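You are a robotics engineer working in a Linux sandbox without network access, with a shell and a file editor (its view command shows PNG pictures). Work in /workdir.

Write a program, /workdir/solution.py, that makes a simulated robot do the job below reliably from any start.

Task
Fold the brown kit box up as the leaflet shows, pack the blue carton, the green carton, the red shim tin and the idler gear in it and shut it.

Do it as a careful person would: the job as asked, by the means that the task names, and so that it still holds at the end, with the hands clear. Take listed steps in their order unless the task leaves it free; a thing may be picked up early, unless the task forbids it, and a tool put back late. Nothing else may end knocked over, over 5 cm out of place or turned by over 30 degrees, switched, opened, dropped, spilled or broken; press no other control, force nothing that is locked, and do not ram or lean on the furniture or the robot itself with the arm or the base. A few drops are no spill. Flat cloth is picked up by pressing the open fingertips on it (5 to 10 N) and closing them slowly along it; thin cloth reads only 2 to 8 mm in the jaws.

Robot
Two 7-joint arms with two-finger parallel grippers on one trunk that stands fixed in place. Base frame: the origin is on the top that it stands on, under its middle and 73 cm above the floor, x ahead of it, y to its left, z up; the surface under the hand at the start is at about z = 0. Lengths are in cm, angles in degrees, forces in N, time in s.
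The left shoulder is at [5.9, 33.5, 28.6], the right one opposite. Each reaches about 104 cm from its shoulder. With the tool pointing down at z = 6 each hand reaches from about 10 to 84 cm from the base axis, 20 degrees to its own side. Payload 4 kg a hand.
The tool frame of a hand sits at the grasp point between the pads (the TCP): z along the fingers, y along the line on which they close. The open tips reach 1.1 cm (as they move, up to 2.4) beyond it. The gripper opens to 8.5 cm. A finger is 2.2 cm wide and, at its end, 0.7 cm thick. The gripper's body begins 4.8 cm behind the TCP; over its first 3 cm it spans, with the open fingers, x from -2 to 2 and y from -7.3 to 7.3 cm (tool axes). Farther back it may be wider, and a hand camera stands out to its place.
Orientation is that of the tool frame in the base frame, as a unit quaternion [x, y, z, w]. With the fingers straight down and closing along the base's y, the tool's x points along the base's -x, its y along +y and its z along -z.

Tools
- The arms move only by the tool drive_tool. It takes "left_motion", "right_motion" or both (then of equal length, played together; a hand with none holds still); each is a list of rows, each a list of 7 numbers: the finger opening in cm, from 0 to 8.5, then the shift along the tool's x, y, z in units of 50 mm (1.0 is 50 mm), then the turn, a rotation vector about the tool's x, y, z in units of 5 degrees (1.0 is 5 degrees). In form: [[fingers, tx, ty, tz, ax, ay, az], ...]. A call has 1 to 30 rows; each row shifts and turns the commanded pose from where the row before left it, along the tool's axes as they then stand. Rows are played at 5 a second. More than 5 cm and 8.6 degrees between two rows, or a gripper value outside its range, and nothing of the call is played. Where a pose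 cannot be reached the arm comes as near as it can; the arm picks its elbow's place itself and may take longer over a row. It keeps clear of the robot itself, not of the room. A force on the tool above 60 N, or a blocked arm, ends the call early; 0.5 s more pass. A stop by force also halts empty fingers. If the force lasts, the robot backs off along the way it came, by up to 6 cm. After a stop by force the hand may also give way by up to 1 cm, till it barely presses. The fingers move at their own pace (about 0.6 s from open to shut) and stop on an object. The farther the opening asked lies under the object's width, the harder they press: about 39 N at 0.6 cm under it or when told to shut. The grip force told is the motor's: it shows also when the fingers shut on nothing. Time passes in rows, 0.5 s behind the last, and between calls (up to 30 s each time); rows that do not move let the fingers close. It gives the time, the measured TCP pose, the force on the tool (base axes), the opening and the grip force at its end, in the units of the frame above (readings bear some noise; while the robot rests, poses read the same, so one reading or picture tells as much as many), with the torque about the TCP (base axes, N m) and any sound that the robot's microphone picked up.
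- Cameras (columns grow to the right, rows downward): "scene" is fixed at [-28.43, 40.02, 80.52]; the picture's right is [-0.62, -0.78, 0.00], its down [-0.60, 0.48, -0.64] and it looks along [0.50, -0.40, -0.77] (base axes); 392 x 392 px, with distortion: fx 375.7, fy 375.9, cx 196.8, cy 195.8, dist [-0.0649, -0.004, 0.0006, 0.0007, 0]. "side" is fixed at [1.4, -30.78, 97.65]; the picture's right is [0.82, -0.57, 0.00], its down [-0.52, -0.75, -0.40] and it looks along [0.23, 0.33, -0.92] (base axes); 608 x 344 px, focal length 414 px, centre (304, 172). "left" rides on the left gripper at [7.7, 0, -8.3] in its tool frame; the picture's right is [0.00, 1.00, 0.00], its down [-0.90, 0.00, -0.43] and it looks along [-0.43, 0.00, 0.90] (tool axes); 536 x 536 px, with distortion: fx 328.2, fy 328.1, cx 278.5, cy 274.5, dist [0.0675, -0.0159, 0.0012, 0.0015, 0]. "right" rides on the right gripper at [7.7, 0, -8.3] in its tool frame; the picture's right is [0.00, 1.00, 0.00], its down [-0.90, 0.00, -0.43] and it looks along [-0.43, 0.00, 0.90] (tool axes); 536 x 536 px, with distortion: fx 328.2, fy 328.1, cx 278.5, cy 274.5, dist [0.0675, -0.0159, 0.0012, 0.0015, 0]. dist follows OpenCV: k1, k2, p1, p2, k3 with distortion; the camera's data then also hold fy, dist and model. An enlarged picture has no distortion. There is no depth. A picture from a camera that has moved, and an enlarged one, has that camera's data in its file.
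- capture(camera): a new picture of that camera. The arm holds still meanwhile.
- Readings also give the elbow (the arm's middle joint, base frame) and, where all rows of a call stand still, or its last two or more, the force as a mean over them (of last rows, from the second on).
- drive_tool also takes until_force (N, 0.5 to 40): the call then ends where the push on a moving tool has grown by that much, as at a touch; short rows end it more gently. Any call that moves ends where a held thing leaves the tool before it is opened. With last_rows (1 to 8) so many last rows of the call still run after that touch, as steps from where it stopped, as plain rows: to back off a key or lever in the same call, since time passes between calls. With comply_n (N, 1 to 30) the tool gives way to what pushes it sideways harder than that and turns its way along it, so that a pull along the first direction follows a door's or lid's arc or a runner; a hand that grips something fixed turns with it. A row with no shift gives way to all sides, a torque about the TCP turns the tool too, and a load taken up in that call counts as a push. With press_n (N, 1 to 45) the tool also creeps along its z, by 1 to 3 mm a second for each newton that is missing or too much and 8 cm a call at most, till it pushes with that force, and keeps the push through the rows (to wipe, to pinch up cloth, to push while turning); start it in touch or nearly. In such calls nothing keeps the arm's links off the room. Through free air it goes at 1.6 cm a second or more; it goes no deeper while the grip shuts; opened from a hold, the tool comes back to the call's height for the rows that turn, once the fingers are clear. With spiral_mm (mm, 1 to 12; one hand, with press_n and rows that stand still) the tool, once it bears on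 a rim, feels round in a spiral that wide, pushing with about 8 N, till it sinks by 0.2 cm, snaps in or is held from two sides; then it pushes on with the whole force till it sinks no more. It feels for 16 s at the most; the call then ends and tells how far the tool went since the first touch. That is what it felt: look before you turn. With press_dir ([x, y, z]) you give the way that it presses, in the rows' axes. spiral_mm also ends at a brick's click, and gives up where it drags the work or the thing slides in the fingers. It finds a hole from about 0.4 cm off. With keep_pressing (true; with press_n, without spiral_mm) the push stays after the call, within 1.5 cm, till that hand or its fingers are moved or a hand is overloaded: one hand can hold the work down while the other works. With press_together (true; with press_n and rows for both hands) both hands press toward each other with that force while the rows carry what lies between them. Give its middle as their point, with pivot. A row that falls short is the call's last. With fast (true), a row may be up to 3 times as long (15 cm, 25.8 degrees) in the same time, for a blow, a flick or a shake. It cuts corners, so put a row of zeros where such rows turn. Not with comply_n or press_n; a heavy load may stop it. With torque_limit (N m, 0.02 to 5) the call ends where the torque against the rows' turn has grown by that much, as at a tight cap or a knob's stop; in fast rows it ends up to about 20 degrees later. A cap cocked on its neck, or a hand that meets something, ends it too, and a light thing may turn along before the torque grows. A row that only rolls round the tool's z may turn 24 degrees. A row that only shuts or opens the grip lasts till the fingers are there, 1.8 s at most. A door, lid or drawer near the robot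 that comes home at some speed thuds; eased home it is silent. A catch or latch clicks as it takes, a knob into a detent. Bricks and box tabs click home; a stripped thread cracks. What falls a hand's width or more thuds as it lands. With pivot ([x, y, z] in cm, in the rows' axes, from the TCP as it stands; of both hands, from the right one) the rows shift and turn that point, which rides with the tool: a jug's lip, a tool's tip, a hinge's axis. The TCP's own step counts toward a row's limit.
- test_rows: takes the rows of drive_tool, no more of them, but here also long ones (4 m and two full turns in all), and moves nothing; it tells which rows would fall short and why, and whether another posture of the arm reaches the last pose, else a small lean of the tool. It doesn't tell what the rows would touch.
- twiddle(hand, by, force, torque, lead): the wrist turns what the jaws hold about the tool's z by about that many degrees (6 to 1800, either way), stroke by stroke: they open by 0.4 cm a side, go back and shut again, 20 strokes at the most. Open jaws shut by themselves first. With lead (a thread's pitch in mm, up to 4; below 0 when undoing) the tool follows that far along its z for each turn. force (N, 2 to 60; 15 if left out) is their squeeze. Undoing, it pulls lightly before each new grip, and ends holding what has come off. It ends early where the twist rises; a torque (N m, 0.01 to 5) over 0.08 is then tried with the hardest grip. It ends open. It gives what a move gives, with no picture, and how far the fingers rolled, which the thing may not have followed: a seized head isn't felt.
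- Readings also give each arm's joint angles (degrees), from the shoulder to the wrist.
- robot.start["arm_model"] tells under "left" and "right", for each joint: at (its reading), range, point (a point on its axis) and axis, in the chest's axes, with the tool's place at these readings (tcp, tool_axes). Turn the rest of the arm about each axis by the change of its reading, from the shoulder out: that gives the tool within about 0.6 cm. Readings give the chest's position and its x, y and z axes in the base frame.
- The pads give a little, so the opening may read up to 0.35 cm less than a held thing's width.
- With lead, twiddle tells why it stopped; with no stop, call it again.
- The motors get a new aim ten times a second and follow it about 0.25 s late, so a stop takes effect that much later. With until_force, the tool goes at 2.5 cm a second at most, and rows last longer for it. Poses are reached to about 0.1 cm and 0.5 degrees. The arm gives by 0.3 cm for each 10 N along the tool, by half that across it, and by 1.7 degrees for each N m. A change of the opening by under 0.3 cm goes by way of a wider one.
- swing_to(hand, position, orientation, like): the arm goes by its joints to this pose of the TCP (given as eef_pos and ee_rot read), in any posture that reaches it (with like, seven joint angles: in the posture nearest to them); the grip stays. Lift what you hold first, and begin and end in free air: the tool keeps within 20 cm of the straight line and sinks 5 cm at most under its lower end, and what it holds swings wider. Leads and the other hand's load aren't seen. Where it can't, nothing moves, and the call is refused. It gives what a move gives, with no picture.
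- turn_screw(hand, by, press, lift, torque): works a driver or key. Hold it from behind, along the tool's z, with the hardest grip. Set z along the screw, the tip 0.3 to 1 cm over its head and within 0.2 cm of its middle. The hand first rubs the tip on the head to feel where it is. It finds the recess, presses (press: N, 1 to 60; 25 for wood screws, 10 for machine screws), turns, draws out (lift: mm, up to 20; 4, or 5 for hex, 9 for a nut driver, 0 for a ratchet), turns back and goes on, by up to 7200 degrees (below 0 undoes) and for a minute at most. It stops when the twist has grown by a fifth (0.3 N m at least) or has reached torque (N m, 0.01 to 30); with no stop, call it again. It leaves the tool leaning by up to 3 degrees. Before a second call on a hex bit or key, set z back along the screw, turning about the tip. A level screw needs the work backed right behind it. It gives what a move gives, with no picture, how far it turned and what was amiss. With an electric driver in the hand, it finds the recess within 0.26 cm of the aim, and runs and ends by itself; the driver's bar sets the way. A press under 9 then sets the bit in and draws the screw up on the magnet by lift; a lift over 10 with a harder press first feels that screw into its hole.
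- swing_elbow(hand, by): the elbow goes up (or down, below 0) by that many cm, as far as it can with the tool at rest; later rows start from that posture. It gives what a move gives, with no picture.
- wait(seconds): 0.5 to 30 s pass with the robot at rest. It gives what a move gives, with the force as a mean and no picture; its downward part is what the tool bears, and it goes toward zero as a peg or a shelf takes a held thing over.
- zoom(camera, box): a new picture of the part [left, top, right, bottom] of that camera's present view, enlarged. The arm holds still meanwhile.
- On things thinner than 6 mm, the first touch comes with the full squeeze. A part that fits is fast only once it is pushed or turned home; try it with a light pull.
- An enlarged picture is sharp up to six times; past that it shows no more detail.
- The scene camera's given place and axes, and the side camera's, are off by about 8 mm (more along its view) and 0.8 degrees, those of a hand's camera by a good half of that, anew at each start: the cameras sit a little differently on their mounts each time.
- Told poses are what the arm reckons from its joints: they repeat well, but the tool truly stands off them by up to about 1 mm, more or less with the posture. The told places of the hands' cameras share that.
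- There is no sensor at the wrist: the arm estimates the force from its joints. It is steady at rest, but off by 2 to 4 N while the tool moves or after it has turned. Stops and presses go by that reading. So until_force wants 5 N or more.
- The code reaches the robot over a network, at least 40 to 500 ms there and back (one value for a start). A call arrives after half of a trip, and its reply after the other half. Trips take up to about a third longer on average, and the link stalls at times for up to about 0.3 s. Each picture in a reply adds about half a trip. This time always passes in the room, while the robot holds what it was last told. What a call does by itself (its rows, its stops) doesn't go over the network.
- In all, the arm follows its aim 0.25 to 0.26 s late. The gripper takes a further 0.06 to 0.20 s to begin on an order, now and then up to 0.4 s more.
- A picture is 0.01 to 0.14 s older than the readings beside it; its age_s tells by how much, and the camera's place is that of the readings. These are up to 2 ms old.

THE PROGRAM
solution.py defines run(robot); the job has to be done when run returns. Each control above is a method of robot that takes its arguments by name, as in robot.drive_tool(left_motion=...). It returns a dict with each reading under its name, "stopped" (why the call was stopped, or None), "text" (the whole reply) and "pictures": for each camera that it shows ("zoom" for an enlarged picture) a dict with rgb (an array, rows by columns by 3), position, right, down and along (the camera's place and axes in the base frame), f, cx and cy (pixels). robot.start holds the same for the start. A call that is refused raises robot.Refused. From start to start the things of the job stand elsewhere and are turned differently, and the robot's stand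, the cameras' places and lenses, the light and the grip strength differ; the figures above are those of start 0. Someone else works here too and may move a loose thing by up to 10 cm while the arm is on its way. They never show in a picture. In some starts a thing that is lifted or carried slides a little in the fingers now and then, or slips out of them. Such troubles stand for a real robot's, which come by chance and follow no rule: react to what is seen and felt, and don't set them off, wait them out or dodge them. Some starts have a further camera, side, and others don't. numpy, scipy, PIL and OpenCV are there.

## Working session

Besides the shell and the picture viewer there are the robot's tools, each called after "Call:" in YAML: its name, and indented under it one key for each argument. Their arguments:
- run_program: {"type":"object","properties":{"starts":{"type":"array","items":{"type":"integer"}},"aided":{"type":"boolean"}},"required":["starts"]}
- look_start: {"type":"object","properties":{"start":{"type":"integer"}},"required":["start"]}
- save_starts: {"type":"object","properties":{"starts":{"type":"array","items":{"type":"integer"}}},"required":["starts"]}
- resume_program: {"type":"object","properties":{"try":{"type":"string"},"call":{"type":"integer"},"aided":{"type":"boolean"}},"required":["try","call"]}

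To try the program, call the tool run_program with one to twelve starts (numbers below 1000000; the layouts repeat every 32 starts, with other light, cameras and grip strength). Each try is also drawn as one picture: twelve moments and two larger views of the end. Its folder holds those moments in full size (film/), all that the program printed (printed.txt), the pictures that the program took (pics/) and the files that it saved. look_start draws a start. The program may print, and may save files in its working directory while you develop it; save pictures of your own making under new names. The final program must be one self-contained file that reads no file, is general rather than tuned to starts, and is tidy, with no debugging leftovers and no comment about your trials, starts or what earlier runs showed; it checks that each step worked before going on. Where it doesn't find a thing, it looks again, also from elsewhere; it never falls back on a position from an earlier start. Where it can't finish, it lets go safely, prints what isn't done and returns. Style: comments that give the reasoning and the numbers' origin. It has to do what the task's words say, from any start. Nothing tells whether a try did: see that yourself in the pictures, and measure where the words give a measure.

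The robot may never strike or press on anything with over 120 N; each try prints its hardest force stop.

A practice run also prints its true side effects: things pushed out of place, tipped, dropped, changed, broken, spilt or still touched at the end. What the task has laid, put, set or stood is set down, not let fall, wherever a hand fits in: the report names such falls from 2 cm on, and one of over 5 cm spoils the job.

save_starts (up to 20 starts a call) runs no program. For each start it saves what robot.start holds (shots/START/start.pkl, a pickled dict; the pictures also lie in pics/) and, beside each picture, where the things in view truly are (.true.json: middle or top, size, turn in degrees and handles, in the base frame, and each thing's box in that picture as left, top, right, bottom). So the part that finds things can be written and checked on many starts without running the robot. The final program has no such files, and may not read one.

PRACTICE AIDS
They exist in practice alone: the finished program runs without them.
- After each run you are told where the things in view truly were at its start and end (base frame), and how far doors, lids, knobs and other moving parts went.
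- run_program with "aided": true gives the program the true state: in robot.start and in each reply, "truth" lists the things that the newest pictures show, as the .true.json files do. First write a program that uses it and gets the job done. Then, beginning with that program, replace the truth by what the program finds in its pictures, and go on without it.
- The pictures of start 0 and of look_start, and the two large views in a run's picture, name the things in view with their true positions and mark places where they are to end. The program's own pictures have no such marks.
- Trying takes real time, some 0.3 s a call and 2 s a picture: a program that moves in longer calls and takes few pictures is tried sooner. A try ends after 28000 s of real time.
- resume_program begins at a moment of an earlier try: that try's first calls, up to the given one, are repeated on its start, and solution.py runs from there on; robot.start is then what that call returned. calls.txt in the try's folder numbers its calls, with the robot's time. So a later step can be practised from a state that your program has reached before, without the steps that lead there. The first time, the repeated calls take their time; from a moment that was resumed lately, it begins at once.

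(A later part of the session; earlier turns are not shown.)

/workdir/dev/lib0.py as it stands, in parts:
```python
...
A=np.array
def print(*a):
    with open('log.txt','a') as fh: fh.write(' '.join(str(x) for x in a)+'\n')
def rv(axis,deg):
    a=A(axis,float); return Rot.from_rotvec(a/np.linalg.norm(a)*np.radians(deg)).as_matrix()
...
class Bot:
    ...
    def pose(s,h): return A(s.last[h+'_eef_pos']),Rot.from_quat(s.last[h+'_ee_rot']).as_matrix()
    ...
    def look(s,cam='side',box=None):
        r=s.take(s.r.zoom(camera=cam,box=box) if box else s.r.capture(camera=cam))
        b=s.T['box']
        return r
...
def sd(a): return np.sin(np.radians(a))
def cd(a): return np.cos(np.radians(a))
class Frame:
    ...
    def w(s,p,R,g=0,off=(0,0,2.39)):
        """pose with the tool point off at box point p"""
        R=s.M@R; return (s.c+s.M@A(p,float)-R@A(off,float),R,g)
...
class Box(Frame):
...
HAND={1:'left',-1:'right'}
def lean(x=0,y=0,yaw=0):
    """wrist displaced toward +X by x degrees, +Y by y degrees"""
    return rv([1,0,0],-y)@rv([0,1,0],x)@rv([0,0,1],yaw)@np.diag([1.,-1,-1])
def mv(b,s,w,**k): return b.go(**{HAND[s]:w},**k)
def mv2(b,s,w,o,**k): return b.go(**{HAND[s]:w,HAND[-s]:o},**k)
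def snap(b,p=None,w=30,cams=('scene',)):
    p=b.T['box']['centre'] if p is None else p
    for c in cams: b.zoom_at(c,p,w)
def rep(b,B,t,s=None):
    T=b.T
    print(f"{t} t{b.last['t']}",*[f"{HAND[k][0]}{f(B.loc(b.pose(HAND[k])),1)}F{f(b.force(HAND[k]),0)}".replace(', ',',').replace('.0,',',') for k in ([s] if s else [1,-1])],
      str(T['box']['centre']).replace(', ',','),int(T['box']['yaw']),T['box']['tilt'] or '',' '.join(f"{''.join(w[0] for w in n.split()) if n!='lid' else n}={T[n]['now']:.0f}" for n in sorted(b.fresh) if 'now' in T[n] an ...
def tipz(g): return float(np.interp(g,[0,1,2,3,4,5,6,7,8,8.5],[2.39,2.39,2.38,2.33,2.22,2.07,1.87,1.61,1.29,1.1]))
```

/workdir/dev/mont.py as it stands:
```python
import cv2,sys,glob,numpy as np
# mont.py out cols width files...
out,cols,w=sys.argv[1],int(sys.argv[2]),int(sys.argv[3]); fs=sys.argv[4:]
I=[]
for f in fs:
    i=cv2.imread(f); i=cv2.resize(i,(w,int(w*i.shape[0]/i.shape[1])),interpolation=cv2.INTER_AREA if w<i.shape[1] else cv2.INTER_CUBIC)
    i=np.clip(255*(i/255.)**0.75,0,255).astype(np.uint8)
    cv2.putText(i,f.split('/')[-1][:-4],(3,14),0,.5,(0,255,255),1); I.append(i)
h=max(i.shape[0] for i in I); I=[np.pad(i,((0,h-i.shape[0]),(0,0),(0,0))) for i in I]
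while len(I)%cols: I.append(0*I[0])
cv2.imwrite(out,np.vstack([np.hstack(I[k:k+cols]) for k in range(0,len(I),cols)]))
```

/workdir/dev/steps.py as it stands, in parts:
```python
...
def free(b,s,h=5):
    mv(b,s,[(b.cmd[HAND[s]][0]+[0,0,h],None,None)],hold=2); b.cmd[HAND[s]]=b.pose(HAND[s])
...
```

```bash
cd /workdir; ./lg; ./vw 1 500
```

```text
/workdir/runs/023_start31
22:33:35
held t147.9 l[3.3,-0,1.5]F[-4,4,-1.0] r[-3.6,0,0.7]F[2,-1,33.0] [32.0,1.5,0.1] 94  fw=88 iw=52 lbe=-30 lfe=90 ls=91 rs=90 wt=97
4.3 t148.9 l[3.1,-0,0.4]F[-4,4,-3.0] r[-3.6,0,0.7]F[2,-2,34.0] [32.0,1.5,0.1] 94  fw=88 iw=56 lbe=-30 lfe=90 ls=91 rs=90 wt=97
4.8 t149.7 l[3.4,0.1,0.5]F[-7,2,-5.0] r[-3.6,0,0.7]F[3,-2,34.0] [32.0,1.5,0.1] 94  fw=88 iw=60 lbe=-30 lfe=90 ls=91 rs=90 wt=97
5.4 t150.5 l[3.5,0.1,0.6]F[-14,4,-7.0] r[-3.6,0,0.7]F[2,-1,34.0] [32.0,1.5,0.1] 94  fw=88 iw=61 lbe=-30 lfe=90 ls=91 rs=90 wt=97
6 t151.3 l[3.8,0.1,0.6]F[-18,3,-7.0] r[-3.4,0.1,0.7]F[5,-2,33.0] [32.2,1.5,0.1] 93  fw=88 iw=62 lbe=-30 lfe=90 ls=91 rs=90 wt=96
6.6 t152.0 l[4.6,0,1.0]F[-18,3,-1.0] r[-3.1,0.2,0.7]F[9,0,30.0] [32.6,1.6,0.1] 93  fw=88 iw=78 lbe=-30 lfe=90 ls=91 rs=90 wt=86
7.2 t152.8 l[4.7,0,1.0]F[-24,3,1.0] r[-3.1,0.2,0.7]F[10,0,31.0] [32.6,1.6,0.1] 93  fw=88 iw=83 lbe=-30 lfe=90 ls=91 rs=90 wt=82
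7.8 t153.6 l[5.2,0,1.1]F[-26,4,2.0] r[-3,0.2,0.7]F[12,0,29.0] [32.8,1.6,0.1] 93  fw=89 iw=95 lbe=-30 lfe=90 ls=91 rs=90 wt=75
8.4 t154.4 l[6.1,-0,1.1]F[-23,3,2.0] r[-2.9,0.2,0.7]F[12,0,30.0] [33.1,1.6,0.1] 92  fw=90 iw=108 lbe=-30 lfe=90 ls=91 rs=90 wt=70
back t157.8 l[3,-0.1,7.0]F[-2,4,-4.0] [32.8,1.6,0.1] 92  fw=90 iw=108 lbe=-30 lfe=90 ls=91 rs=90 wt=70
88 158.0 s zoom
```

```bash
cd /workdir; cat > dev/e9.py <<'E'
def main(b):
    B=Box(b); s=1
    snap(b,B.c+[6,0,2],14)
    b.look('right')
    W=lambda x,z,g=0,yaw=0:B.w([x,0,z],lean(yaw=yaw),g)
    mv(b,s,[W(6.6,7),W(6.6,5.2)])
    for z in (4.7,4.4,4.1):
        mv(b,s,[W(6.6,z)],step=.7); rep(b,B,z)
    mv(b,s,[W(6.6,7)]); rep(b,B,'up')
    free(b,-1)
    mv(b,s,[W(6.6,7,3,90),W(6.6,1,3,90)]); rep(b,B,'astride')
    r=mv(b,s,[W(6.6,1,0,90)],hold=3); rep(b,B,f"pinch {b.last['left_finger_gap']}"); print(r['text'])
    mv(b,s,[W(6.6,1,3,90)],hold=3); rep(b,B,'open')
    snap(b,B.c+[6,0,2],14)
E
cat dev/lib0.py dev/steps.py dev/e9.py > solution.py
```

```text
(no output)
```

Call:
resume_program:
  try: "023_start31"
  call: 88
  aided: true

```text
start 31: the program ran to its end; ended at 172 s after 13 calls; force stops 0; side effects: none; picture: runs/024_start31/film.png
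truly, at the start (base frame, cm): brown kit box middle [25.8, 4.0, 0.2], turned 92.0 degrees; blue carton middle [17.8, -17.1, 1.0], turned 82.0 degrees; brown kit box inside top [25.6, 4.0, 0.3], turned 92.0 degrees; green carton middle [8.0, -22.8, 0.9], turned -4.0 degrees; red shim tin middle [28.8, 34.9, 0.9], turned 161.0 degrees; idler gear middle [22.3, 24.4, 0.9], turned -35.0 degrees; brown kit box left front ear middle [35.5, -6.9, 0.2], turned to -0.0 degrees (shut 90.0, open 0.0); brown kit box wall top middle [37.3, 4.5, 0.2], turned to -0.0 degrees (shut 90.0, open 0.0); brown kit box front wall middle [34.9, 4.4, 0.2], turned to -0.0 degrees (shut 90.0, open 0.0); brown kit box inner wall middle [39.8, 4.6, 0.2], turned to -0.0 degrees (shut 90.0, open 0.0); brown kit box left side middle [26.2, -7.3, 0.2], turned to 0.0 degrees (shut 90.0, open 0.0); brown kit box right front ear middle [34.6, 15.7, 0.2], turned to -0.0 degrees (shut 90.0, open 0.0); brown kit box left back ear middle [17.2, -7.6, 0.2], turned to 0.0 degrees (shut 90.0, open 0.0); brown kit box back wall middle [16.7, 3.7, 0.2], turned to -0.0 degrees (shut 90.0, open 0.0); brown kit box right side middle [25.4, 15.4, 0.2], turned to 0.0 degrees (shut 90.0, open 0.0); brown kit box right back ear middle [16.4, 15.0, 0.2], turned to 0.0 degrees (shut 90.0, open 0.0)
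truly, at the end (base frame, cm): brown kit box middle [32.9, 1.4, 0.2], turned 92.0 degrees; blue carton middle [17.8, -17.1, 1.0], turned 82.0 degrees; brown kit box inside top [32.7, 1.4, 0.3], turned 92.0 degrees; green carton middle [8.0, -22.8, 0.9], turned -4.0 degrees; red shim tin middle [28.8, 34.9, 0.9], turned 161.0 degrees; idler gear middle [22.3, 24.4, 0.9], turned -35.0 degrees; brown kit box inner wall middle [39.1, 1.6, 2.5], turned to 103.4 degrees (shut 90.0, open 0.0); brown kit box front wall middle [39.8, 1.6, 2.3], turned to 89.5 degrees (shut 90.0, open 0.0); brown kit box wall top middle [39.5, 1.6, 4.5], turned to 75.3 degrees (shut 90.0, open 0.0); brown kit box left front ear middle [39.7, -4.8, 2.3], turned to 89.6 degrees (shut 90.0, open 0.0); brown kit box back wall middle [23.8, 1.1, 0.2], turned to 0.0 degrees (shut 90.0, open 0.0); brown kit box left back ear middle [24.5, -9.3, 2.3], turned to -30.6 degrees (shut 90.0, open 0.0); brown kit box left side middle [33.2, -7.7, 2.3], turned to 90.7 degrees (shut 90.0, open 0.0); brown kit box right side middle [32.6, 10.6, 2.3], turned to 88.7 degrees (shut 90.0, open 0.0); brown kit box right back ear middle [23.6, 10.3, 2.3], turned to -0.5 degrees (shut 90.0, open 0.0); brown kit box lid middle [15.3, 0.8, 0.2], turned to -0.0 degrees (shut 90.0, open 0.0)
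truly, parts that move: brown kit box left front ear turns from 90 (shut) to 0 (open) degrees: -0 at the start, -0 to 89.6 on the way, 89.6 at the end; brown kit box wall top turns from 90 (shut) to 0 (open) degrees: -0 at the start, -0 to 97.1 on the way, 75.3 at the end; brown kit box front wall turns from 90 (shut) to 0 (open) degrees: -0 at the start, -0 to 90 on the way, 89.5 at the end; brown kit box inner wall turns from 90 (shut) to 0 (open) degrees: -0 at the start, -0 to 109.6 on the way, 103.4 at the end; brown kit box left side turns from 90 (shut) to 0 (open) degrees: 0 at the start, 0 to 90.7 on the way, 90.7 at the end; brown kit box right front ear turns from 90 (shut) to 0 (open) degrees: -0 at the start, -0 to -0 on the way, -0 at the end; brown kit box left back ear turns from 90 (shut) to 0 (open) degrees: 0 at the start, -30.6 to 0 on the way, -30.6 at the end; brown kit box back wall turns from 90 (shut) to 0 (open) degrees: -0 at the start, -0 to 0.4 on the way, 0 at the end
```

```bash
cd /workdir; ./lg; d=$(ls -d runs/* | tail -1); python3 dev/mont.py v/a.png 3 450 $d/pics/*.png; ls $d/pics
```

```text
/workdir/runs/024_start31
22:35:03
  NOTE taken
4.7 t160.2 l[6.6,-0,4.8]F[-2,4,-1.0] r[-4.1,-0,0.7]F[10,-1,32.0] [32.8,1.6,0.1] 92  fw=90 iw=108 lbe=-30 lfe=90 ls=91 rs=90 wt=70
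4.4 t161.0 l[6.6,-0,4.8]F[-4,6,6.0] r[-4.1,-0,0.7]F[9,-1,32.0] [32.7,1.6,0.1] 92  fw=90 iw=108 lbe=-30 lfe=90 ls=91 rs=90 wt=70
4.1 t161.8 l[6.6,-0,4.8]F[-5,7,12.0] r[-4.1,-0,0.7]F[9,-1,32.0] [32.7,1.6,0.1] 92  fw=90 iw=108 lbe=-30 lfe=90 ls=91 rs=90 wt=70
up t162.6 l[6.6,-0.1,7.0]F[-0,5,-4.0] r[-4.1,-0,0.7]F[9,-1,32.0] [32.7,1.6,0.1] 92  fw=90 iw=108 lbe=-30 lfe=90 ls=91 rs=90 wt=70
astride t167.8 l[6.6,-0,1.0]F[-2,2,-2.0] r[-4.8,-0.2,4.3]F[-1,-1,2.0] [32.2,1.3,0.2] 92  fw=90 iw=108 lbe=-30 lfe=90 ls=91 rs=90 wt=70
pinch 0.91 t169.6 l[6.6,-0,1.0]F[-1,2,-3.0] r[-4.8,-0.2,4.3]F[-1,-1,1.0] [32.8,1.4,0.2] 92  fw=90 iw=110 lbe=-31 lfe=90 ls=91 rs=89 wt=71
t: 169.6
left_eef_pos: [39.41, 1.81, 3.37]
left_ee_rot: [0.695, 0.719, 0.001, 0.001]
left_ft_force: [-0.8, 2.4, -3.2]
left_mean force: [-2.03, 2.19, -2.35]
left_moment: [-0.59, -0.37, -0.2]
left_finger_gap: 0.91
left_finger_force: 22.7
left_joint angles: [54.8, 42.0, 17.9, 104.5, -20.2, 36.4, -116.7]
left_elbow: [22.82, 10.2, 59.69]
right_eef_pos: [27.19, 0.38, 6.41]
right_ee_rot: [0.684, -0.684, 0.002, -0.254]
right_ft_force: [-1.3, -1.4, 1.1]
right_mean force: [-1.11, -0.97, 1.49]
right_moment: [0.0, -0.3, -0.23]
right_finger_gap: 0.0
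right_finger_force: 18.4
right_joint angles: [37.3, 37.9, -38.2, 142.0, -55.3, -39.2, -96.3]
right_elbow: [26.71, -18.11, 62.0]
left joints allow a turn about the tool's z of: [360.0, -90.0]
chest position: [-0.01, -0.02, 28.6]
chest axes: [[1.0, 0.0, 0.0], [0.0, 1.0, 0.0], [0.0, 0.0, 1.0]]
open t171.4 l[6.6,-0,1.0]F[-1,3,-2.0] r[-4.8,-0.2,4.3]F[-1,-1,1.0] [32.9,1.4,0.2] 92  fw=90 iw=103 lbe=-31 lfe=90 ls=91 rs=89 wt=75
116_zoom.json
116_zoom.png
117_scene.json
117_scene.png
118_zoom.json
118_zoom.png
119_right.json
119_right.png
130_zoom.json
130_zoom.png
```

View /workdir/v/a.png

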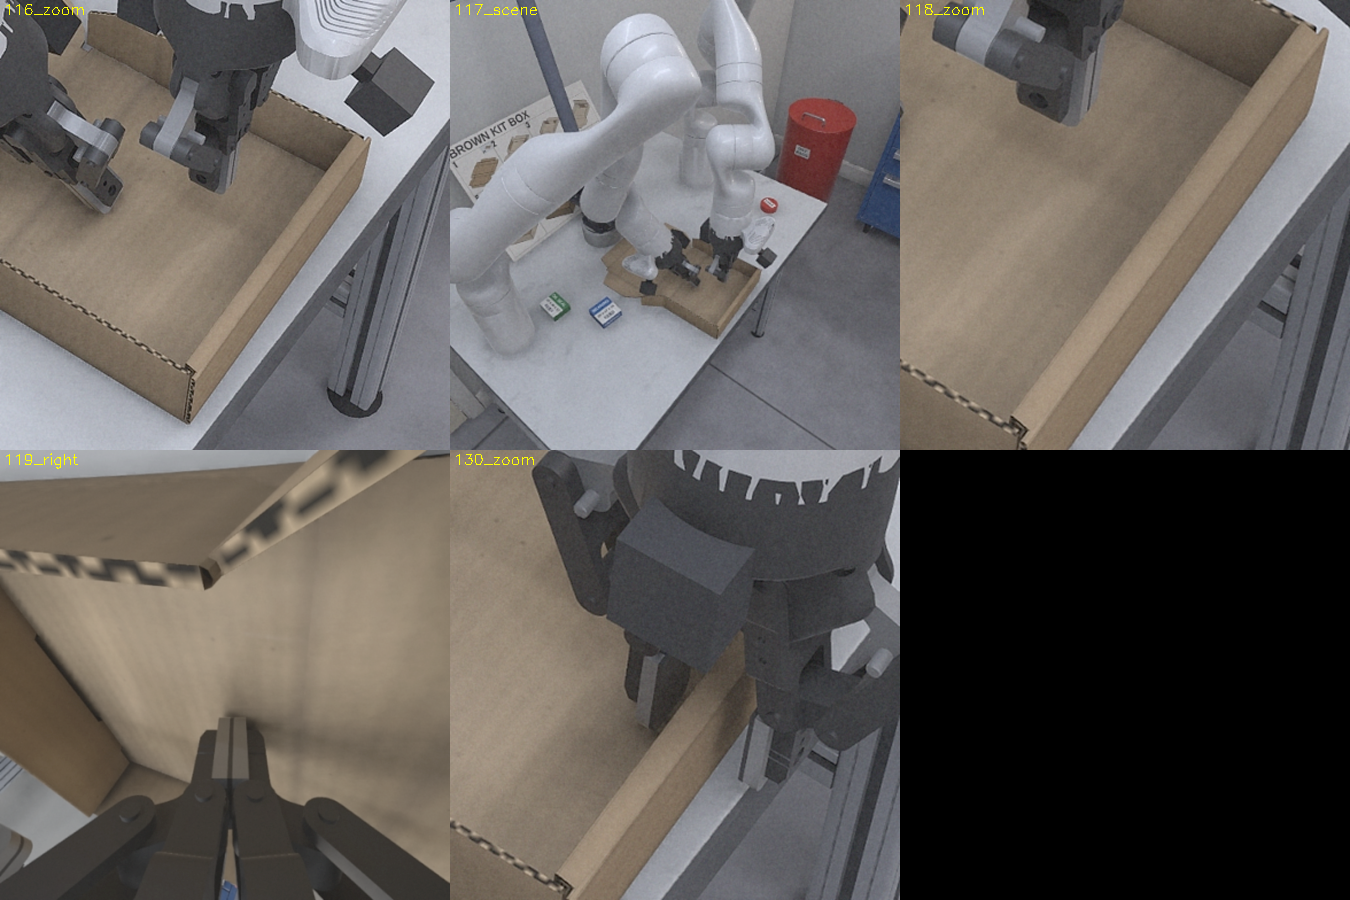

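```bash
cd /workdir; cat > dev/e9.py <<'E'
def main(b):
    B=Box(b); s=1
    W=lambda x,z,g=0,yaw=90:B.w([x,0,z],lean(yaw=yaw),g)
    mv(b,s,[W(6.6,6,3),W(6.6,6,0),W(6.6,5.2)],hold=2)
    for z in (4.6,4.4,4.1,3.8):
        r=mv(b,s,[W(6.6,z)],step=.7); rep(b,B,z,s); print({k:v for k,v in r.items() if not k.startswith(('left','right','chest','text','truth'))})
    mv(b,s,[W(6.6,7)]); rep(b,B,'up')
    b.look('right')
E
cat dev/lib0.py dev/steps.py dev/e9.py > solution.py
```

```text
(no output)
```

Call:
resume_program:
  try: "024_start31"
  call: 101
  aided: true

```text
start 31: the program ran to its end; ended at 178 s after 7 calls; force stops 0; side effects: none; picture: runs/025_start31/film.png
truly, at the start (base frame, cm): brown kit box middle [25.8, 4.0, 0.2], turned 92.0 degrees; blue carton middle [17.8, -17.1, 1.0], turned 82.0 degrees; brown kit box inside top [25.6, 4.0, 0.3], turned 92.0 degrees; green carton middle [8.0, -22.8, 0.9], turned -4.0 degrees; red shim tin middle [28.8, 34.9, 0.9], turned 161.0 degrees; idler gear middle [22.3, 24.4, 0.9], turned -35.0 degrees; brown kit box left front ear middle [35.5, -6.9, 0.2], turned to -0.0 degrees (shut 90.0, open 0.0); brown kit box wall top middle [37.3, 4.5, 0.2], turned to -0.0 degrees (shut 90.0, open 0.0); brown kit box front wall middle [34.9, 4.4, 0.2], turned to -0.0 degrees (shut 90.0, open 0.0); brown kit box inner wall middle [39.8, 4.6, 0.2], turned to -0.0 degrees (shut 90.0, open 0.0); brown kit box left side middle [26.2, -7.3, 0.2], turned to 0.0 degrees (shut 90.0, open 0.0); brown kit box right front ear middle [34.6, 15.7, 0.2], turned to -0.0 degrees (shut 90.0, open 0.0); brown kit box left back ear middle [17.2, -7.6, 0.2], turned to 0.0 degrees (shut 90.0, open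 0.0); brown kit box back wall middle [16.7, 3.7, 0.2], turned to -0.0 degrees (shut 90.0, open 0.0); brown kit box right side middle [25.4, 15.4, 0.2], turned to 0.0 degrees (shut 90.0, open 0.0); brown kit box right back ear middle [16.4, 15.0, 0.2], turned to 0.0 degrees (shut 90.0, open 0.0)
truly, at the end (base frame, cm): brown kit box middle [32.9, 1.4, 0.2], turned 92.0 degrees; blue carton middle [17.8, -17.1, 1.0], turned 82.0 degrees; brown kit box inside top [32.7, 1.4, 0.3], turned 92.0 degrees; green carton middle [8.0, -22.8, 0.9], turned -4.0 degrees; red shim tin middle [28.8, 34.9, 0.9], turned 161.0 degrees; idler gear middle [22.3, 24.4, 0.9], turned -35.0 degrees; brown kit box wall top middle [39.5, 1.6, 4.5], turned to 80.8 degrees (shut 90.0, open 0.0); brown kit box inner wall middle [39.1, 1.6, 2.4], turned to 98.1 degrees (shut 90.0, open 0.0); brown kit box front wall middle [39.8, 1.6, 2.3], turned to 89.4 degrees (shut 90.0, open 0.0); brown kit box back wall middle [23.8, 1.1, 0.2], turned to -0.1 degrees (shut 90.0, open 0.0); brown kit box left front ear middle [39.7, -4.8, 2.3], turned to 89.6 degrees (shut 90.0, open 0.0); brown kit box left back ear middle [24.5, -9.3, 2.3], turned to -30.6 degrees (shut 90.0, open 0.0); brown kit box left side middle [33.2, -7.7, 2.3], turned to 90.7 degrees (shut 90.0, open 0.0); brown kit box right back ear middle [23.5, 10.3, 2.3], turned to -0.5 degrees (shut 90.0, open 0.0); brown kit box right side middle [32.6, 10.6, 2.3], turned to 88.6 degrees (shut 90.0, open 0.0); brown kit box lid middle [15.2, 0.8, 0.2], turned to 0.1 degrees (shut 90.0, open 0.0)
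truly, parts that move: brown kit box left front ear turns from 90 (shut) to 0 (open) degrees: -0 at the start, -0 to 89.6 on the way, 89.6 at the end; brown kit box wall top turns from 90 (shut) to 0 (open) degrees: -0 at the start, -0 to 80.8 on the way, 80.8 at the end; brown kit box front wall turns from 90 (shut) to 0 (open) degrees: -0 at the start, -0 to 90 on the way, 89.4 at the end; brown kit box inner wall turns from 90 (shut) to 0 (open) degrees: -0 at the start, -0 to 109.6 on the way, 98.1 at the end; brown kit box left side turns from 90 (shut) to 0 (open) degrees: 0 at the start, 0 to 90.7 on the way, 90.7 at the end; brown kit box right front ear turns from 90 (shut) to 0 (open) degrees: -0 at the start, -0 to -0 on the way, -0 at the end; brown kit box left back ear turns from 90 (shut) to 0 (open) degrees: 0 at the start, -30.6 to 0 on the way, -30.6 at the end; brown kit box back wall turns from 90 (shut) to 0 (open) degrees: -0 at the start, -0.5 to 0.4 on the way, -0.1 at the end
```

```bash
cd /workdir; ./lg; tail -1 $(ls -d runs/* | tail -1)/calls.txt
```

```text
/workdir/runs/025_start31
22:36:12
4.6 t174.7 l[6.6,-0,4.7]F[-1,2,-0.0] [32.9,1.4,0.2] 92  fw=90 iw=101 lbe=-31 lfe=90 ls=91 rs=89 wt=78
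{'stopped': None, 't': 174.7, 'pictures': {}}
  NOTE heard: click, click
4.4 t175.4 l[6.6,-0,4.6]F[-2,2,3.0] [32.9,1.4,0.2] 92  fw=89 iw=98 lbe=-31 lfe=90 ls=91 rs=89 wt=81
{'stopped': None, 't': 175.4, 'heard': 'click, click', 'pictures': {}}
4.1 t176.2 l[6.7,-0,4.6]F[-3,4,8.0] [32.9,1.4,0.2] 92  fw=89 iw=98 lbe=-31 lfe=90 ls=91 rs=89 wt=81
{'stopped': None, 't': 176.2, 'pictures': {}}
3.8 t177.0 l[6.7,-0,4.6]F[-3,5,14.0] [32.9,1.4,0.3] 92 1 fw=89 iw=98 lbe=-31 lfe=90 ls=91 rs=89 wt=81
{'stopped': None, 't': 177.0, 'pictures': {}}
up t177.8 l[6.7,0,7.0]F[-0,3,-4.0] r[-4.9,-0,4.3]F[-2,-2,1.0] [32.9,1.4,0.2] 92  fw=89 iw=98 lbe=-31 lfe=90 ls=91 rs=89 wt=81
  NOTE taken
108 177.9 s capture
```

```bash
cd /workdir
cat >> dev/steps.py <<'E'
def hold(b,B,s,at,H,w=None,deep=1.):
    """hand s presses at box point, while the other goes through w"""
    off=min(((x,y,2.39) for x in(-1.1,1.1) for y in(-.65,.65)),key=lambda o:(H@A(o))[2]); dz=(H@(A(off)-[0,0,2.39]))[2]
    p=[B.w([*at,7],H),B.w([*at,.9-dz],H)]
    mv2(b,s,p,w) if w else mv(b,s,p)
    mv(b,s,[B.w([*at,.3-dz-deep],H)],step=.4)
def backear(b,s,top=135,wait=1):
    B=Box(b); D=lean(yaw=s*90); e=-1
    W=lambda a,z,r=3.8:B.w([e*(6.6+r*cd(a)+1.3*sd(a)),s*(9.3-r*sd(a)+1.1*cd(a)),z],D)
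    hold(b,B,-s,(-1,-s*2),lean(x=10,y=-s*18,yaw=-s*90),[W(-50,7),W(-50,1.5)])
    mv(b,s,[W(a,1.5) for a in np.linspace(-20,top,8)],hold=wait*5); rep(b,B,'ear',s)
    mv(b,s,[W(100,1.5),W(70,2),W(70,7)]); free(b,-s,8); rep(b,B,'rel',s)
E
cat > dev/e9.py <<'E'
def main(b):
    free(b,-1,3); backear(b,-1,125); backear(b,1,125)
    B=Box(b); s=1
    R=lean(x=15,yaw=s*(90+8))
    W=lambda y,a,r=10.5,dz=0:B.w([-6.9-r*cd(a),s*y,r*sd(a)+dz],R,0,(-1.1,s*.65,2.39))
    hold(b,B,-s,(-3,-s*1),lean(x=20,y=-s*15,yaw=-s*90),[W(13,0,dz=7),W(13,0,dz=1)],1.2)
    mv(b,s,[W(12.8,0,dz=-.03),W(11.7,0,dz=-.03)],step=.35); rep(b,B,'push')
    for y,L in ((11.65,(3,7,12)),(11.6,(18,25)),(11.55,(33,42)),(11.5,(52,62)),(11.45,(72,82)),(11.4,(92,))):
        mv(b,s,[W(y,a) for a in L]); rep(b,B,L[-1],s)
    snap(b,B.c+[-8,0,5],44)
E
cat dev/lib0.py dev/steps.py dev/e9.py > solution.py
```

```text
(no output)
```

Call:
resume_program:
  try: "025_start31"
  call: 108
  aided: true

```text
start 31: the program ran to its end; ended at 210 s after 22 calls; force stops 0; side effects: kit box is still touched; picture: runs/026_start31/film.png
truly, at the start (base frame, cm): brown kit box middle [25.8, 4.0, 0.2], turned 92.0 degrees; blue carton middle [17.8, -17.1, 1.0], turned 82.0 degrees; brown kit box inside top [25.6, 4.0, 0.3], turned 92.0 degrees; green carton middle [8.0, -22.8, 0.9], turned -4.0 degrees; red shim tin middle [28.8, 34.9, 0.9], turned 161.0 degrees; idler gear middle [22.3, 24.4, 0.9], turned -35.0 degrees; brown kit box left front ear middle [35.5, -6.9, 0.2], turned to -0.0 degrees (shut 90.0, open 0.0); brown kit box wall top middle [37.3, 4.5, 0.2], turned to -0.0 degrees (shut 90.0, open 0.0); brown kit box front wall middle [34.9, 4.4, 0.2], turned to -0.0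 degrees (shut 90.0, open 0.0); brown kit box inner wall middle [39.8, 4.6, 0.2], turned to -0.0 degrees (shut 90.0, open 0.0); brown kit box left side middle [26.2, -7.3, 0.2], turned to 0.0 degrees (shut 90.0, open 0.0); brown kit box right front ear middle [34.6, 15.7, 0.2], turned to -0.0 degrees (shut 90.0, open 0.0); brown kit box left back ear middle [17.2, -7.6, 0.2], turned to 0.0 degrees (shut 90.0, open 0.0); brown kit box back wall middle [16.7, 3.7, 0.2], turned to -0.0 degrees (shut 90.0, open 0.0); brown kit box right side middle [25.4, 15.4, 0.2], turned to 0.0 degrees (shut 90.0, open 0.0); brown kit box right back ear middle [16.4, 15.0, 0.2], turned to 0.0 degrees (shut 90.0, open 0.0)
truly, at the end (base frame, cm): brown kit box middle [32.9, 1.4, 0.1], turned 92.0 degrees; blue carton middle [17.8, -17.1, 1.0], turned 82.0 degrees; brown kit box inside top [32.7, 1.4, 0.3], turned 92.0 degrees; green carton middle [8.0, -22.8, 0.9], turned -4.0 degrees; red shim tin middle [28.8, 34.9, 0.9], turned 161.0 degrees; idler gear middle [22.3, 24.4, 0.9], turned -35.0 degrees; brown kit box left back ear middle [25.7, -5.7, 2.3], turned to 69.4 degrees (shut 90.0, open 0.0); brown kit box back wall middle [23.8, 1.1, 0.2], turned to 0.2 degrees (shut 90.0, open 0.0); brown kit box left side middle [33.2, -7.7, 2.3], turned to 90.6 degrees (shut 90.0, open 0.0); brown kit box inner wall middle [39.1, 1.6, 2.4], turned to 98.1 degrees (shut 90.0, open 0.0); brown kit box wall top middle [39.5, 1.7, 4.5], turned to 80.8 degrees (shut 90.0, open 0.0); brown kit box front wall middle [39.8, 1.7, 2.3], turned to 89.4 degrees (shut 90.0, open 0.0); brown kit box right back ear middle [25.2, 8.1, 2.3], turned to 68.2 degrees (shut 90.0, open 0.0); brown kit box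 right side middle [32.6, 10.6, 2.3], turned to 88.6 degrees (shut 90.0, open 0.0); brown kit box right front ear middle [39.2, 8.1, 2.4], turned to 89.5 degrees (shut 90.0, open 0.0); brown kit box lid middle [15.3, 0.8, 0.2], turned to -0.1 degrees (shut 90.0, open 0.0)
truly, parts that move: brown kit box left front ear turns from 90 (shut) to 0 (open) degrees: -0 at the start, -0 to -0 on the way, -0 at the end; brown kit box wall top turns from 90 (shut) to 0 (open) degrees: -0 at the start, -0 to 80.8 on the way, 80.8 at the end; brown kit box front wall turns from 90 (shut) to 0 (open) degrees: -0 at the start, -0 to 89.5 on the way, 89.4 at the end; brown kit box inner wall turns from 90 (shut) to 0 (open) degrees: -0 at the start, -0 to 103.4 on the way, 98.1 at the end; brown kit box left side turns from 90 (shut) to 0 (open) degrees: 0 at the start, 0 to 90.7 on the way, 90.6 at the end; brown kit box right front ear turns from 90 (shut) to 0 (open) degrees: -0 at the start, -0 to 89.5 on the way, 89.5 at the end; brown kit box left back ear turns from 90 (shut) to 0 (open) degrees: 0 at the start, -30.6 to 132.1 on the way, 69.4 at the end; brown kit box back wall turns from 90 (shut) to 0 (open) degrees: -0 at the start, -0.5 to 0.2 on the way, 0.2 at the end
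```

```bash
cd /workdir; ./lg; ./vw 1 500
```

```text
/workdir/runs/026_start31
22:40:12
  NOTE taken
ear t186.5 r[-5.5,-5.5,1.4]F[-0,1,0.0] [32.9,1.4,0.2] 92  fw=89 iw=98 lbe=132 ls=91 rfe=90 rs=89 wt=81
rel t189.2 r[-9.2,-6.1,7.0]F[3,0,1.0] [32.9,1.4,0.2] 92  fw=89 iw=98 lbe=69 ls=91 rfe=90 rs=89 wt=81
ear t195.5 l[-5.5,5.6,1.6]F[-1,2,-2.0] [32.9,1.4,0.2] 92  fw=89 iw=98 lbe=69 ls=91 rbe=130 rfe=90 rs=89 wt=81
rel t198.2 l[-9.2,6.1,7.0]F[-1,3,-2.0] [32.9,1.4,0.2] 92  fw=89 iw=98 lbe=69 ls=91 rbe=68 rfe=90 rs=89 wt=81
push t203.6 l[-18.2,12.9,0.4]F[-1,8,4.0] r[-2.9,-1,0.6]F[-1,-4,26.0] [32.9,1.4,0.1] 92  fw=89 iw=98 lbe=69 ls=91 rbe=68 rfe=90 rs=89 wt=81
12 t204.8 l[-17.9,12.6,2.4]F[-1,2,-2.0] [32.9,1.4,0.1] 92  fw=89 iw=98 lbe=69 ls=91 rbe=68 rfe=90 rs=89 wt=81
25 t205.8 l[-17.2,12.6,4.7]F[-2,4,-2.0] [32.9,1.4,0.1] 92  fw=89 iw=98 lbe=69 ls=91 rbe=68 rfe=90 rs=89 wt=81
42 t206.8 l[-15.5,12.6,7.3]F[-1,2,-3.0] [32.9,1.4,0.1] 92  fw=89 iw=98 lbe=69 ls=91 rbe=68 rfe=90 rs=89 wt=81
62 t207.8 l[-12.7,12.5,9.6]F[-2,2,-1.0] [32.9,1.4,0.1] 92  fw=89 iw=98 lbe=69 ls=91 rbe=68 rfe=90 rs=89 wt=81
82 t208.8 l[-9.2,12.5,10.6]F[-1,2,-2.0] [32.9,1.4,0.1] 92  fw=89 iw=98 lbe=69 ls=91 rbe=68 rfe=90 rs=89 wt=81
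92 t209.5 l[-7.3,12.4,10.7]F[-2,2,-2.0] [32.9,1.4,0.1] 92  fw=89 iw=98 lbe=69 ls=91 rbe=68 rfe=90 rs=89 wt=81
130 209.8 s zoom
```

```bash
cd /workdir; grep -n "" runs/026_start31/calls.txt | sed -n '118,124p'; cat >> dev/steps.py <<'E'
def carry(b,s,x,y,yaw=0):
    B=Box(b); W=lambda z,g:B.w([6.6,0,z],lean(yaw=s*90),g)
    mv(b,s,[W(7,3),W(1.5,3)]); mv(b,s,[W(1.5,0)],hold=2)
    B.c=A([x,y,0.]); B.M=rv([0,0,1],yaw)
    mv(b,s,[W(1.5,0)],step=2); mv(b,s,[W(1.5,3)],hold=2); mv(b,s,[W(8,3)],hold=1); b.cmd[HAND[s]]=b.pose(HAND[s]); rep(b,B,'carried',s)
E
cat > dev/e9.py <<'E'
def main(b):
    mv(b,-1,[(b.cmd['right'][0]+[0,-12,3],None,None)])
    carry(b,1,33,-4)
    B=Box(b); s=1
    W=lambda y,a,r=10.5,dz=0:B.w([-6.9-r*cd(a),s*y,r*sd(a)+dz],lean(x=min(a,60),yaw=s*90),0,(-1.1,0,2.39))
    mv(b,s,[W(13,0,dz=7),W(13,0,dz=1)])
    hold(b,B,-s,(-3,-s*1),lean(x=20,y=-s*15,yaw=-s*90),None,1.2)
    mv(b,s,[W(12.8,0,dz=-.1),W(11.7,0,dz=-.1)],step=.35); rep(b,B,'push')
    for y,L in ((11.65,(3,7,12)),(11.6,(18,25)),(11.55,(33,42)),(11.5,(52,62)),(11.45,(72,82)),(11.4,(92,))):
        mv(b,s,[W(y,a) for a in L]); rep(b,B,L[-1],s)
    snap(b,B.c+[-8,0,5],44)
E
cat dev/lib0.py dev/steps.py dev/e9.py > solution.py
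```

```text
118:118 196.8 s drive_tool
119:119 198.2 s drive_tool
120:120 200.1 s drive_tool
121:121 201.6 s drive_tool
122:122 203.6 s drive_tool
123:123 204.8 s drive_tool
124:124 205.8 s drive_tool
```

Call:
resume_program:
  try: "026_start31"
  call: 119
  aided: true

```text
start 31: the program ran to its end; ended at 221 s after 18 calls; force stops 0; side effects: kit box is still touched; picture: runs/027_start31/film.png
truly, at the start (base frame, cm): brown kit box middle [25.8, 4.0, 0.2], turned 92.0 degrees; blue carton middle [17.8, -17.1, 1.0], turned 82.0 degrees; brown kit box inside top [25.6, 4.0, 0.3], turned 92.0 degrees; green carton middle [8.0, -22.8, 0.9], turned -4.0 degrees; red shim tin middle [28.8, 34.9, 0.9], turned 161.0 degrees; idler gear middle [22.3, 24.4, 0.9], turned -35.0 degrees; brown kit box left front ear middle [35.5, -6.9, 0.2], turned to -0.0 degrees (shut 90.0, open 0.0); brown kit box wall top middle [37.3, 4.5, 0.2], turned to -0.0 degrees (shut 90.0, open 0.0); brown kit box front wall middle [34.9, 4.4, 0.2], turned to -0.0 degrees (shut 90.0, open 0.0); brown kit box inner wall middle [39.8, 4.6, 0.2], turned to -0.0 degrees (shut 90.0, open 0.0); brown kit box left side middle [26.2, -7.3, 0.2], turned to 0.0 degrees (shut 90.0, open 0.0); brown kit box right front ear middle [34.6, 15.7, 0.2], turned to -0.0 degrees (shut 90.0, open 0.0); brown kit box left back ear middle [17.2, -7.6, 0.2], turned to 0.0 degrees (shut 90.0, open 0.0); brown kit box back wall middle [16.7, 3.7, 0.2], turned to -0.0 degrees (shut 90.0, open 0.0); brown kit box right side middle [25.4, 15.4, 0.2], turned to 0.0 degrees (shut 90.0, open 0.0); brown kit box right back ear middle [16.4, 15.0, 0.2], turned to 0.0 degrees (shut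 90.0, open 0.0)
truly, at the end (base frame, cm): brown kit box middle [33.0, -4.0, 0.1], turned 91.0 degrees; blue carton middle [18.0, -18.9, 1.0], turned 94.0 degrees; brown kit box inside top [32.9, -4.0, 0.3], turned 91.0 degrees; green carton middle [8.0, -22.8, 0.9], turned -4.0 degrees; red shim tin middle [28.8, 34.9, 0.9], turned 161.0 degrees; idler gear middle [22.3, 24.4, 0.9], turned -35.0 degrees; brown kit box back wall middle [24.0, -4.1, 0.2], turned to 0.5 degrees (shut 90.0, open 0.0); brown kit box left back ear middle [25.7, -11.0, 2.3], turned to 69.4 degrees (shut 90.0, open 0.0); brown kit box left side middle [33.1, -13.2, 2.3], turned to 88.9 degrees (shut 90.0, open 0.0); brown kit box inner wall middle [39.3, -4.0, 2.4], turned to 97.9 degrees (shut 90.0, open 0.0); brown kit box wall top middle [39.6, -4.0, 4.5], turned to 81.0 degrees (shut 90.0, open 0.0); brown kit box front wall middle [40.0, -4.0, 2.3], turned to 89.4 degrees (shut 90.0, open 0.0); brown kit box right back ear middle [25.5, 2.8, 2.3], turned to 68.2 degrees (shut 90.0, open 0.0); brown kit box right side middle [32.9, 5.2, 2.3], turned to 88.6 degrees (shut 90.0, open 0.0); brown kit box right front ear middle [39.5, 2.5, 2.4], turned to 89.5 degrees (shut 90.0, open 0.0); brown kit box lid middle [15.4, -4.2, 0.2], turned to -0.5 degrees (shut 90.0, open 0.0)
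truly, parts that move: brown kit box left front ear turns from 90 (shut) to 0 (open) degrees: -0 at the start, -0 to -0 on the way, -0 at the end; brown kit box wall top turns from 90 (shut) to 0 (open) degrees: -0 at the start, -0 to 81.3 on the way, 81 at the end; brown kit box front wall turns from 90 (shut) to 0 (open) degrees: -0 at the start, -0 to 89.6 on the way, 89.4 at the end; brown kit box inner wall turns from 90 (shut) to 0 (open) degrees: -0 at the start, -0 to 99.2 on the way, 97.9 at the end; brown kit box left side turns from 90 (shut) to 0 (open) degrees: 0 at the start, 0 to 90.7 on the way, 88.9 at the end; brown kit box right front ear turns from 90 (shut) to 0 (open) degrees: -0 at the start, -0 to 89.5 on the way, 89.5 at the end; brown kit box left back ear turns from 90 (shut) to 0 (open) degrees: 0 at the start, -30.6 to 132.1 on the way, 69.4 at the end; brown kit box back wall turns from 90 (shut) to 0 (open) degrees: -0 at the start, -0.1 to 6 on the way, 0.5 at the end
```

```bash
cd /workdir; sed -i 's/if .now. in T\[n\] and abs(T\[n\]\[.now.\])>2/if "now" in T[n] and abs(T[n]["now"]-SEEN.get(n,0))>1.5 and not SEEN.update({n:T[n]["now"]})/' dev/lib0.py; echo "SEEN={}" >> dev/lib0.py; ./lg; ./vw 1 500
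```

```text
/workdir/runs/027_start31
22:44:26
carried t206.6 l[6.6,-0,8.0]F[-0,4,-2.0] [33.1,-4.0,0.2] 90  fw=89 iw=98 lbe=69 ls=91 rbe=68 rfe=90 rs=89 wt=81
push t214.4 l[-17.5,13.4,0.0]F[2,14,7.0] r[-2.9,-1,0.6]F[-2,-4,28.0] [33.1,-4.0,0.1] 90  fw=89 iw=98 lbe=69 ls=91 rbe=68 rfe=90 rs=89 wt=81
12 t215.7 l[-17.4,13.1,2.0]F[-3,10,-3.0] [33.0,-4.0,0.1] 91  bw=6 fw=89 iw=98 lbe=69 ls=90 rbe=68 rfe=90 rlw=5 rs=89 wt=81
25 t216.6 l[-16.4,12.6,4.4]F[-1,1,-2.0] [33.0,-4.0,0.1] 91  fw=89 iw=98 lbe=69 ls=89 rbe=68 rfe=90 rs=89 wt=81
42 t217.8 l[-14.7,12.6,7.0]F[-2,2,-2.0] [33.0,-4.0,0.1] 91  fw=89 iw=98 lbe=69 ls=89 rbe=68 rfe=90 rs=89 wt=81
62 t219.0 l[-11.8,12.5,9.2]F[-2,2,-4.0] [33.0,-4.0,0.1] 91  fw=89 iw=98 lbe=69 ls=89 rbe=68 rfe=90 rs=89 wt=81
82 t220.0 l[-8.3,12.5,10.4]F[-1,3,-2.0] [33.0,-4.0,0.1] 91  fw=89 iw=98 lbe=69 ls=89 rbe=68 rfe=90 rs=89 wt=81
92 t220.8 l[-6.5,12.4,10.4]F[-3,2,-1.0] [33.0,-4.0,0.1] 91  fw=89 iw=98 lbe=69 ls=89 rbe=68 rfe=90 rs=89 wt=81
137 221.0 s zoom
```

```bash
cd /workdir
cat >> dev/steps.py <<'E'
def lidup(b,s):
    B=Box(b); N=A([7.05,0,0])
    def W(t,z=1,g=0):
        Q=rv([0,1,0],t); return B.w(N+Q@(A([6.6,0,z])-N),Q@lean(yaw=s*90),g)
    def F(t,psi,dx=0,dz=-2.5,g=8):
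        x,z=A([7.05,.15])+13.95*A([-cd(t),sd(t)])+20.5*A([-cd(psi),sd(psi)])
        return B.w([x+dx,-s*4,z+dz],lean(y=-s*10,yaw=-s*90),g,(0,s*g/2,tipz(g)))
    mv2(b,s,[W(0,8,3),W(0,8,3),W(0,1,3)],[B.w([-5,-s*12,20],lean(yaw=-s*90),8),F(40,40,-2,4)]); mv(b,s,[W(0)],hold=2)
    mv(b,s,[W(t) for t in np.linspace(5,40,8)]); rep(b,B,'tilted')
    mv(b,-s,[F(40,40,-2)]); rep(b,B,'fork'); snap(b,B.c+[-5,0,10],50)
    for U in ((0,.08,.16),(.24,.32,.4),(.5,.6,.7),(.8,.9,1)):
        mv2(b,s,[W(40-40*u) for u in U],[F(40-40*u,40+48*u) for u in U]); rep(b,B,U[-1])
    mv(b,-s,[F(0,88,-.1,-2.5,1.6),F(0,88,-.1,-5.3,1.2)],step=1); rep(b,B,'deep')
    mv(b,-s,[F(0,88,0,-5.3,0)],hold=3); rep(b,B,f"pinch {b.last[HAND[-s]+'_finger_gap']}")
    mv(b,s,[W(0,1,3)],hold=2); free(b,s,7); rep(b,B,'off'); snap(b,B.c+[-5,0,10],50)
E
cat > dev/e9.py <<'E'
def main(b):
    lidup(b,1)
E
cat dev/lib0.py dev/steps.py dev/e9.py > solution.py
```

```text
(no output)
```

Call:
resume_program:
  try: "026_start31"
  call: 119
  aided: true

```text
start 31: the program ran to its end; ended at 218 s after 15 calls; force stops 0; side effects: none; picture: runs/028_start31/film.png
truly, at the start (base frame, cm): brown kit box middle [25.8, 4.0, 0.2], turned 92.0 degrees; blue carton middle [17.8, -17.1, 1.0], turned 82.0 degrees; brown kit box inside top [25.6, 4.0, 0.3], turned 92.0 degrees; green carton middle [8.0, -22.8, 0.9], turned -4.0 degrees; red shim tin middle [28.8, 34.9, 0.9], turned 161.0 degrees; idler gear middle [22.3, 24.4, 0.9], turned -35.0 degrees; brown kit box left front ear middle [35.5, -6.9, 0.2], turned to -0.0 degrees (shut 90.0, open 0.0); brown kit box wall top middle [37.3, 4.5, 0.2], turned to -0.0 degrees (shut 90.0, open 0.0); brown kit box front wall middle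 [34.9, 4.4, 0.2], turned to -0.0 degrees (shut 90.0, open 0.0); brown kit box inner wall middle [39.8, 4.6, 0.2], turned to -0.0 degrees (shut 90.0, open 0.0); brown kit box left side middle [26.2, -7.3, 0.2], turned to 0.0 degrees (shut 90.0, open 0.0); brown kit box right front ear middle [34.6, 15.7, 0.2], turned to -0.0 degrees (shut 90.0, open 0.0); brown kit box left back ear middle [17.2, -7.6, 0.2], turned to 0.0 degrees (shut 90.0, open 0.0); brown kit box back wall middle [16.7, 3.7, 0.2], turned to -0.0 degrees (shut 90.0, open 0.0); brown kit box right side middle [25.4, 15.4, 0.2], turned to 0.0 degrees (shut 90.0, open 0.0); brown kit box right back ear middle [16.4, 15.0, 0.2], turned to 0.0 degrees (shut 90.0, open 0.0)
truly, at the end (base frame, cm): brown kit box middle [33.0, 1.4, 0.2], turned 92.0 degrees; blue carton middle [17.8, -17.1, 1.0], turned 82.0 degrees; brown kit box inside top [32.8, 1.4, 0.3], turned 92.0 degrees; green carton middle [8.0, -22.8, 0.9], turned -4.0 degrees; red shim tin middle [28.8, 34.9, 0.9], turned 161.0 degrees; idler gear middle [22.3, 24.4, 0.9], turned -35.0 degrees; brown kit box wall top middle [39.6, 1.6, 4.5], turned to 81.4 degrees (shut 90.0, open 0.0); brown kit box inner wall middle [39.2, 1.6, 2.4], turned to 97.5 degrees (shut 90.0, open 0.0); brown kit box front wall middle [39.9, 1.6, 2.3], turned to 89.4 degrees (shut 90.0, open 0.0); brown kit box left front ear middle [39.8, -4.9, 2.4], turned to 89.5 degrees (shut 90.0, open 0.0); brown kit box left side middle [33.3, -7.8, 2.3], turned to 89.0 degrees (shut 90.0, open 0.0); brown kit box right side middle [32.7, 10.6, 2.3], turned to 88.7 degrees (shut 90.0, open 0.0); brown kit box left back ear middle [25.8, -5.8, 2.3], turned to 69.3 degrees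 (shut 90.0, open 0.0); brown kit box lid middle [16.1, 0.8, 3.2], turned to 28.8 degrees (shut 90.0, open 0.0); brown kit box right back ear middle [25.3, 8.1, 2.4], turned to 68.2 degrees (shut 90.0, open 0.0); brown kit box back wall middle [23.9, 1.1, 0.2], turned to -0.2 degrees (shut 90.0, open 0.0)
truly, parts that move: brown kit box left front ear turns from 90 (shut) to 0 (open) degrees: -0 at the start, -0 to 89.5 on the way, 89.5 at the end; brown kit box wall top turns from 90 (shut) to 0 (open) degrees: -0 at the start, -0 to 81.7 on the way, 81.4 at the end; brown kit box front wall turns from 90 (shut) to 0 (open) degrees: -0 at the start, -0 to 90.5 on the way, 89.4 at the end; brown kit box inner wall turns from 90 (shut) to 0 (open) degrees: -0 at the start, -0 to 98.9 on the way, 97.5 at the end; brown kit box left side turns from 90 (shut) to 0 (open) degrees: 0 at the start, 0 to 90.6 on the way, 89 at the end; brown kit box right front ear turns from 90 (shut) to 0 (open) degrees: -0 at the start, -0 to -0 on the way, -0 at the end; brown kit box left back ear turns from 90 (shut) to 0 (open) degrees: 0 at the start, 0 to 69.8 on the way, 69.3 at the end; brown kit box back wall turns from 90 (shut) to 0 (open) degrees: -0 at the start, -0.5 to 6.1 on the way, -0.2 at the end
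```

```bash
cd /workdir; ./lg; ./vw 2 500
```

```text
/workdir/runs/028_start31
22:46:58
tilted t204.7 l[7.4,-0,1.1]F[-1,3,-1.0] r[-17.3,-3.8,25.1]F[0,1,1.0] [34.7,1.5,4.7] 92 40 fw=90 iw=99 lbe=69 ls=91 rbe=68 rs=89 wt=82
fork t205.7 l[7.4,-0,1.1]F[-1,2,-1.0] r[-17.4,-3.8,18.7]F[1,1,2.0] [34.7,1.5,4.6] 92 40 
0.16 t207.1 l[7.3,0,1.0]F[-0,2,-2.0] r[-14.4,-3.8,19.4]F[-3,1,2.0] [34.3,1.4,4.0] 92 34 bw=6 lid=9
0.4 t208.3 l[7.1,-0,1.1]F[-0,3,-3.0] r[-12.2,-3.8,19.8]F[-1,1,1.0] [33.7,1.4,3.1] 92 25 ls=89 lid=28 lf=2
0.7 t209.5 l[6.8,-0,1.1]F[-1,2,-2.0] r[-8.4,-3.8,19.1]F[-0,1,1.0] [33.1,1.3,1.8] 92 14 lid=58
1 t210.6 l[6.6,-0.1,1.1]F[-1,1,-2.0] r[-3.6,-3.8,17.0]F[-1,-1,2.0] [32.9,1.3,0.2] 92  bw=-0 lid=29
deep t213.2 l[6.6,-0,1.1]F[-0,3,-3.0] r[-7.2,-3.9,15.3]F[2,0,2.0] [32.9,1.4,0.2] 92  
pinch 0.0 t214.6 l[6.7,-0,1.1]F[-1,2,-3.0] r[-7.7,-4,15.3]F[0,0,2.0] [32.9,1.4,0.2] 92  
off t217.6 l[6.6,-0,8.0]F[-1,2,-2.0] r[-7.7,-4,15.3]F[1,0,1.0] [33.0,1.4,0.2] 92  
134 217.7 s zoom
```

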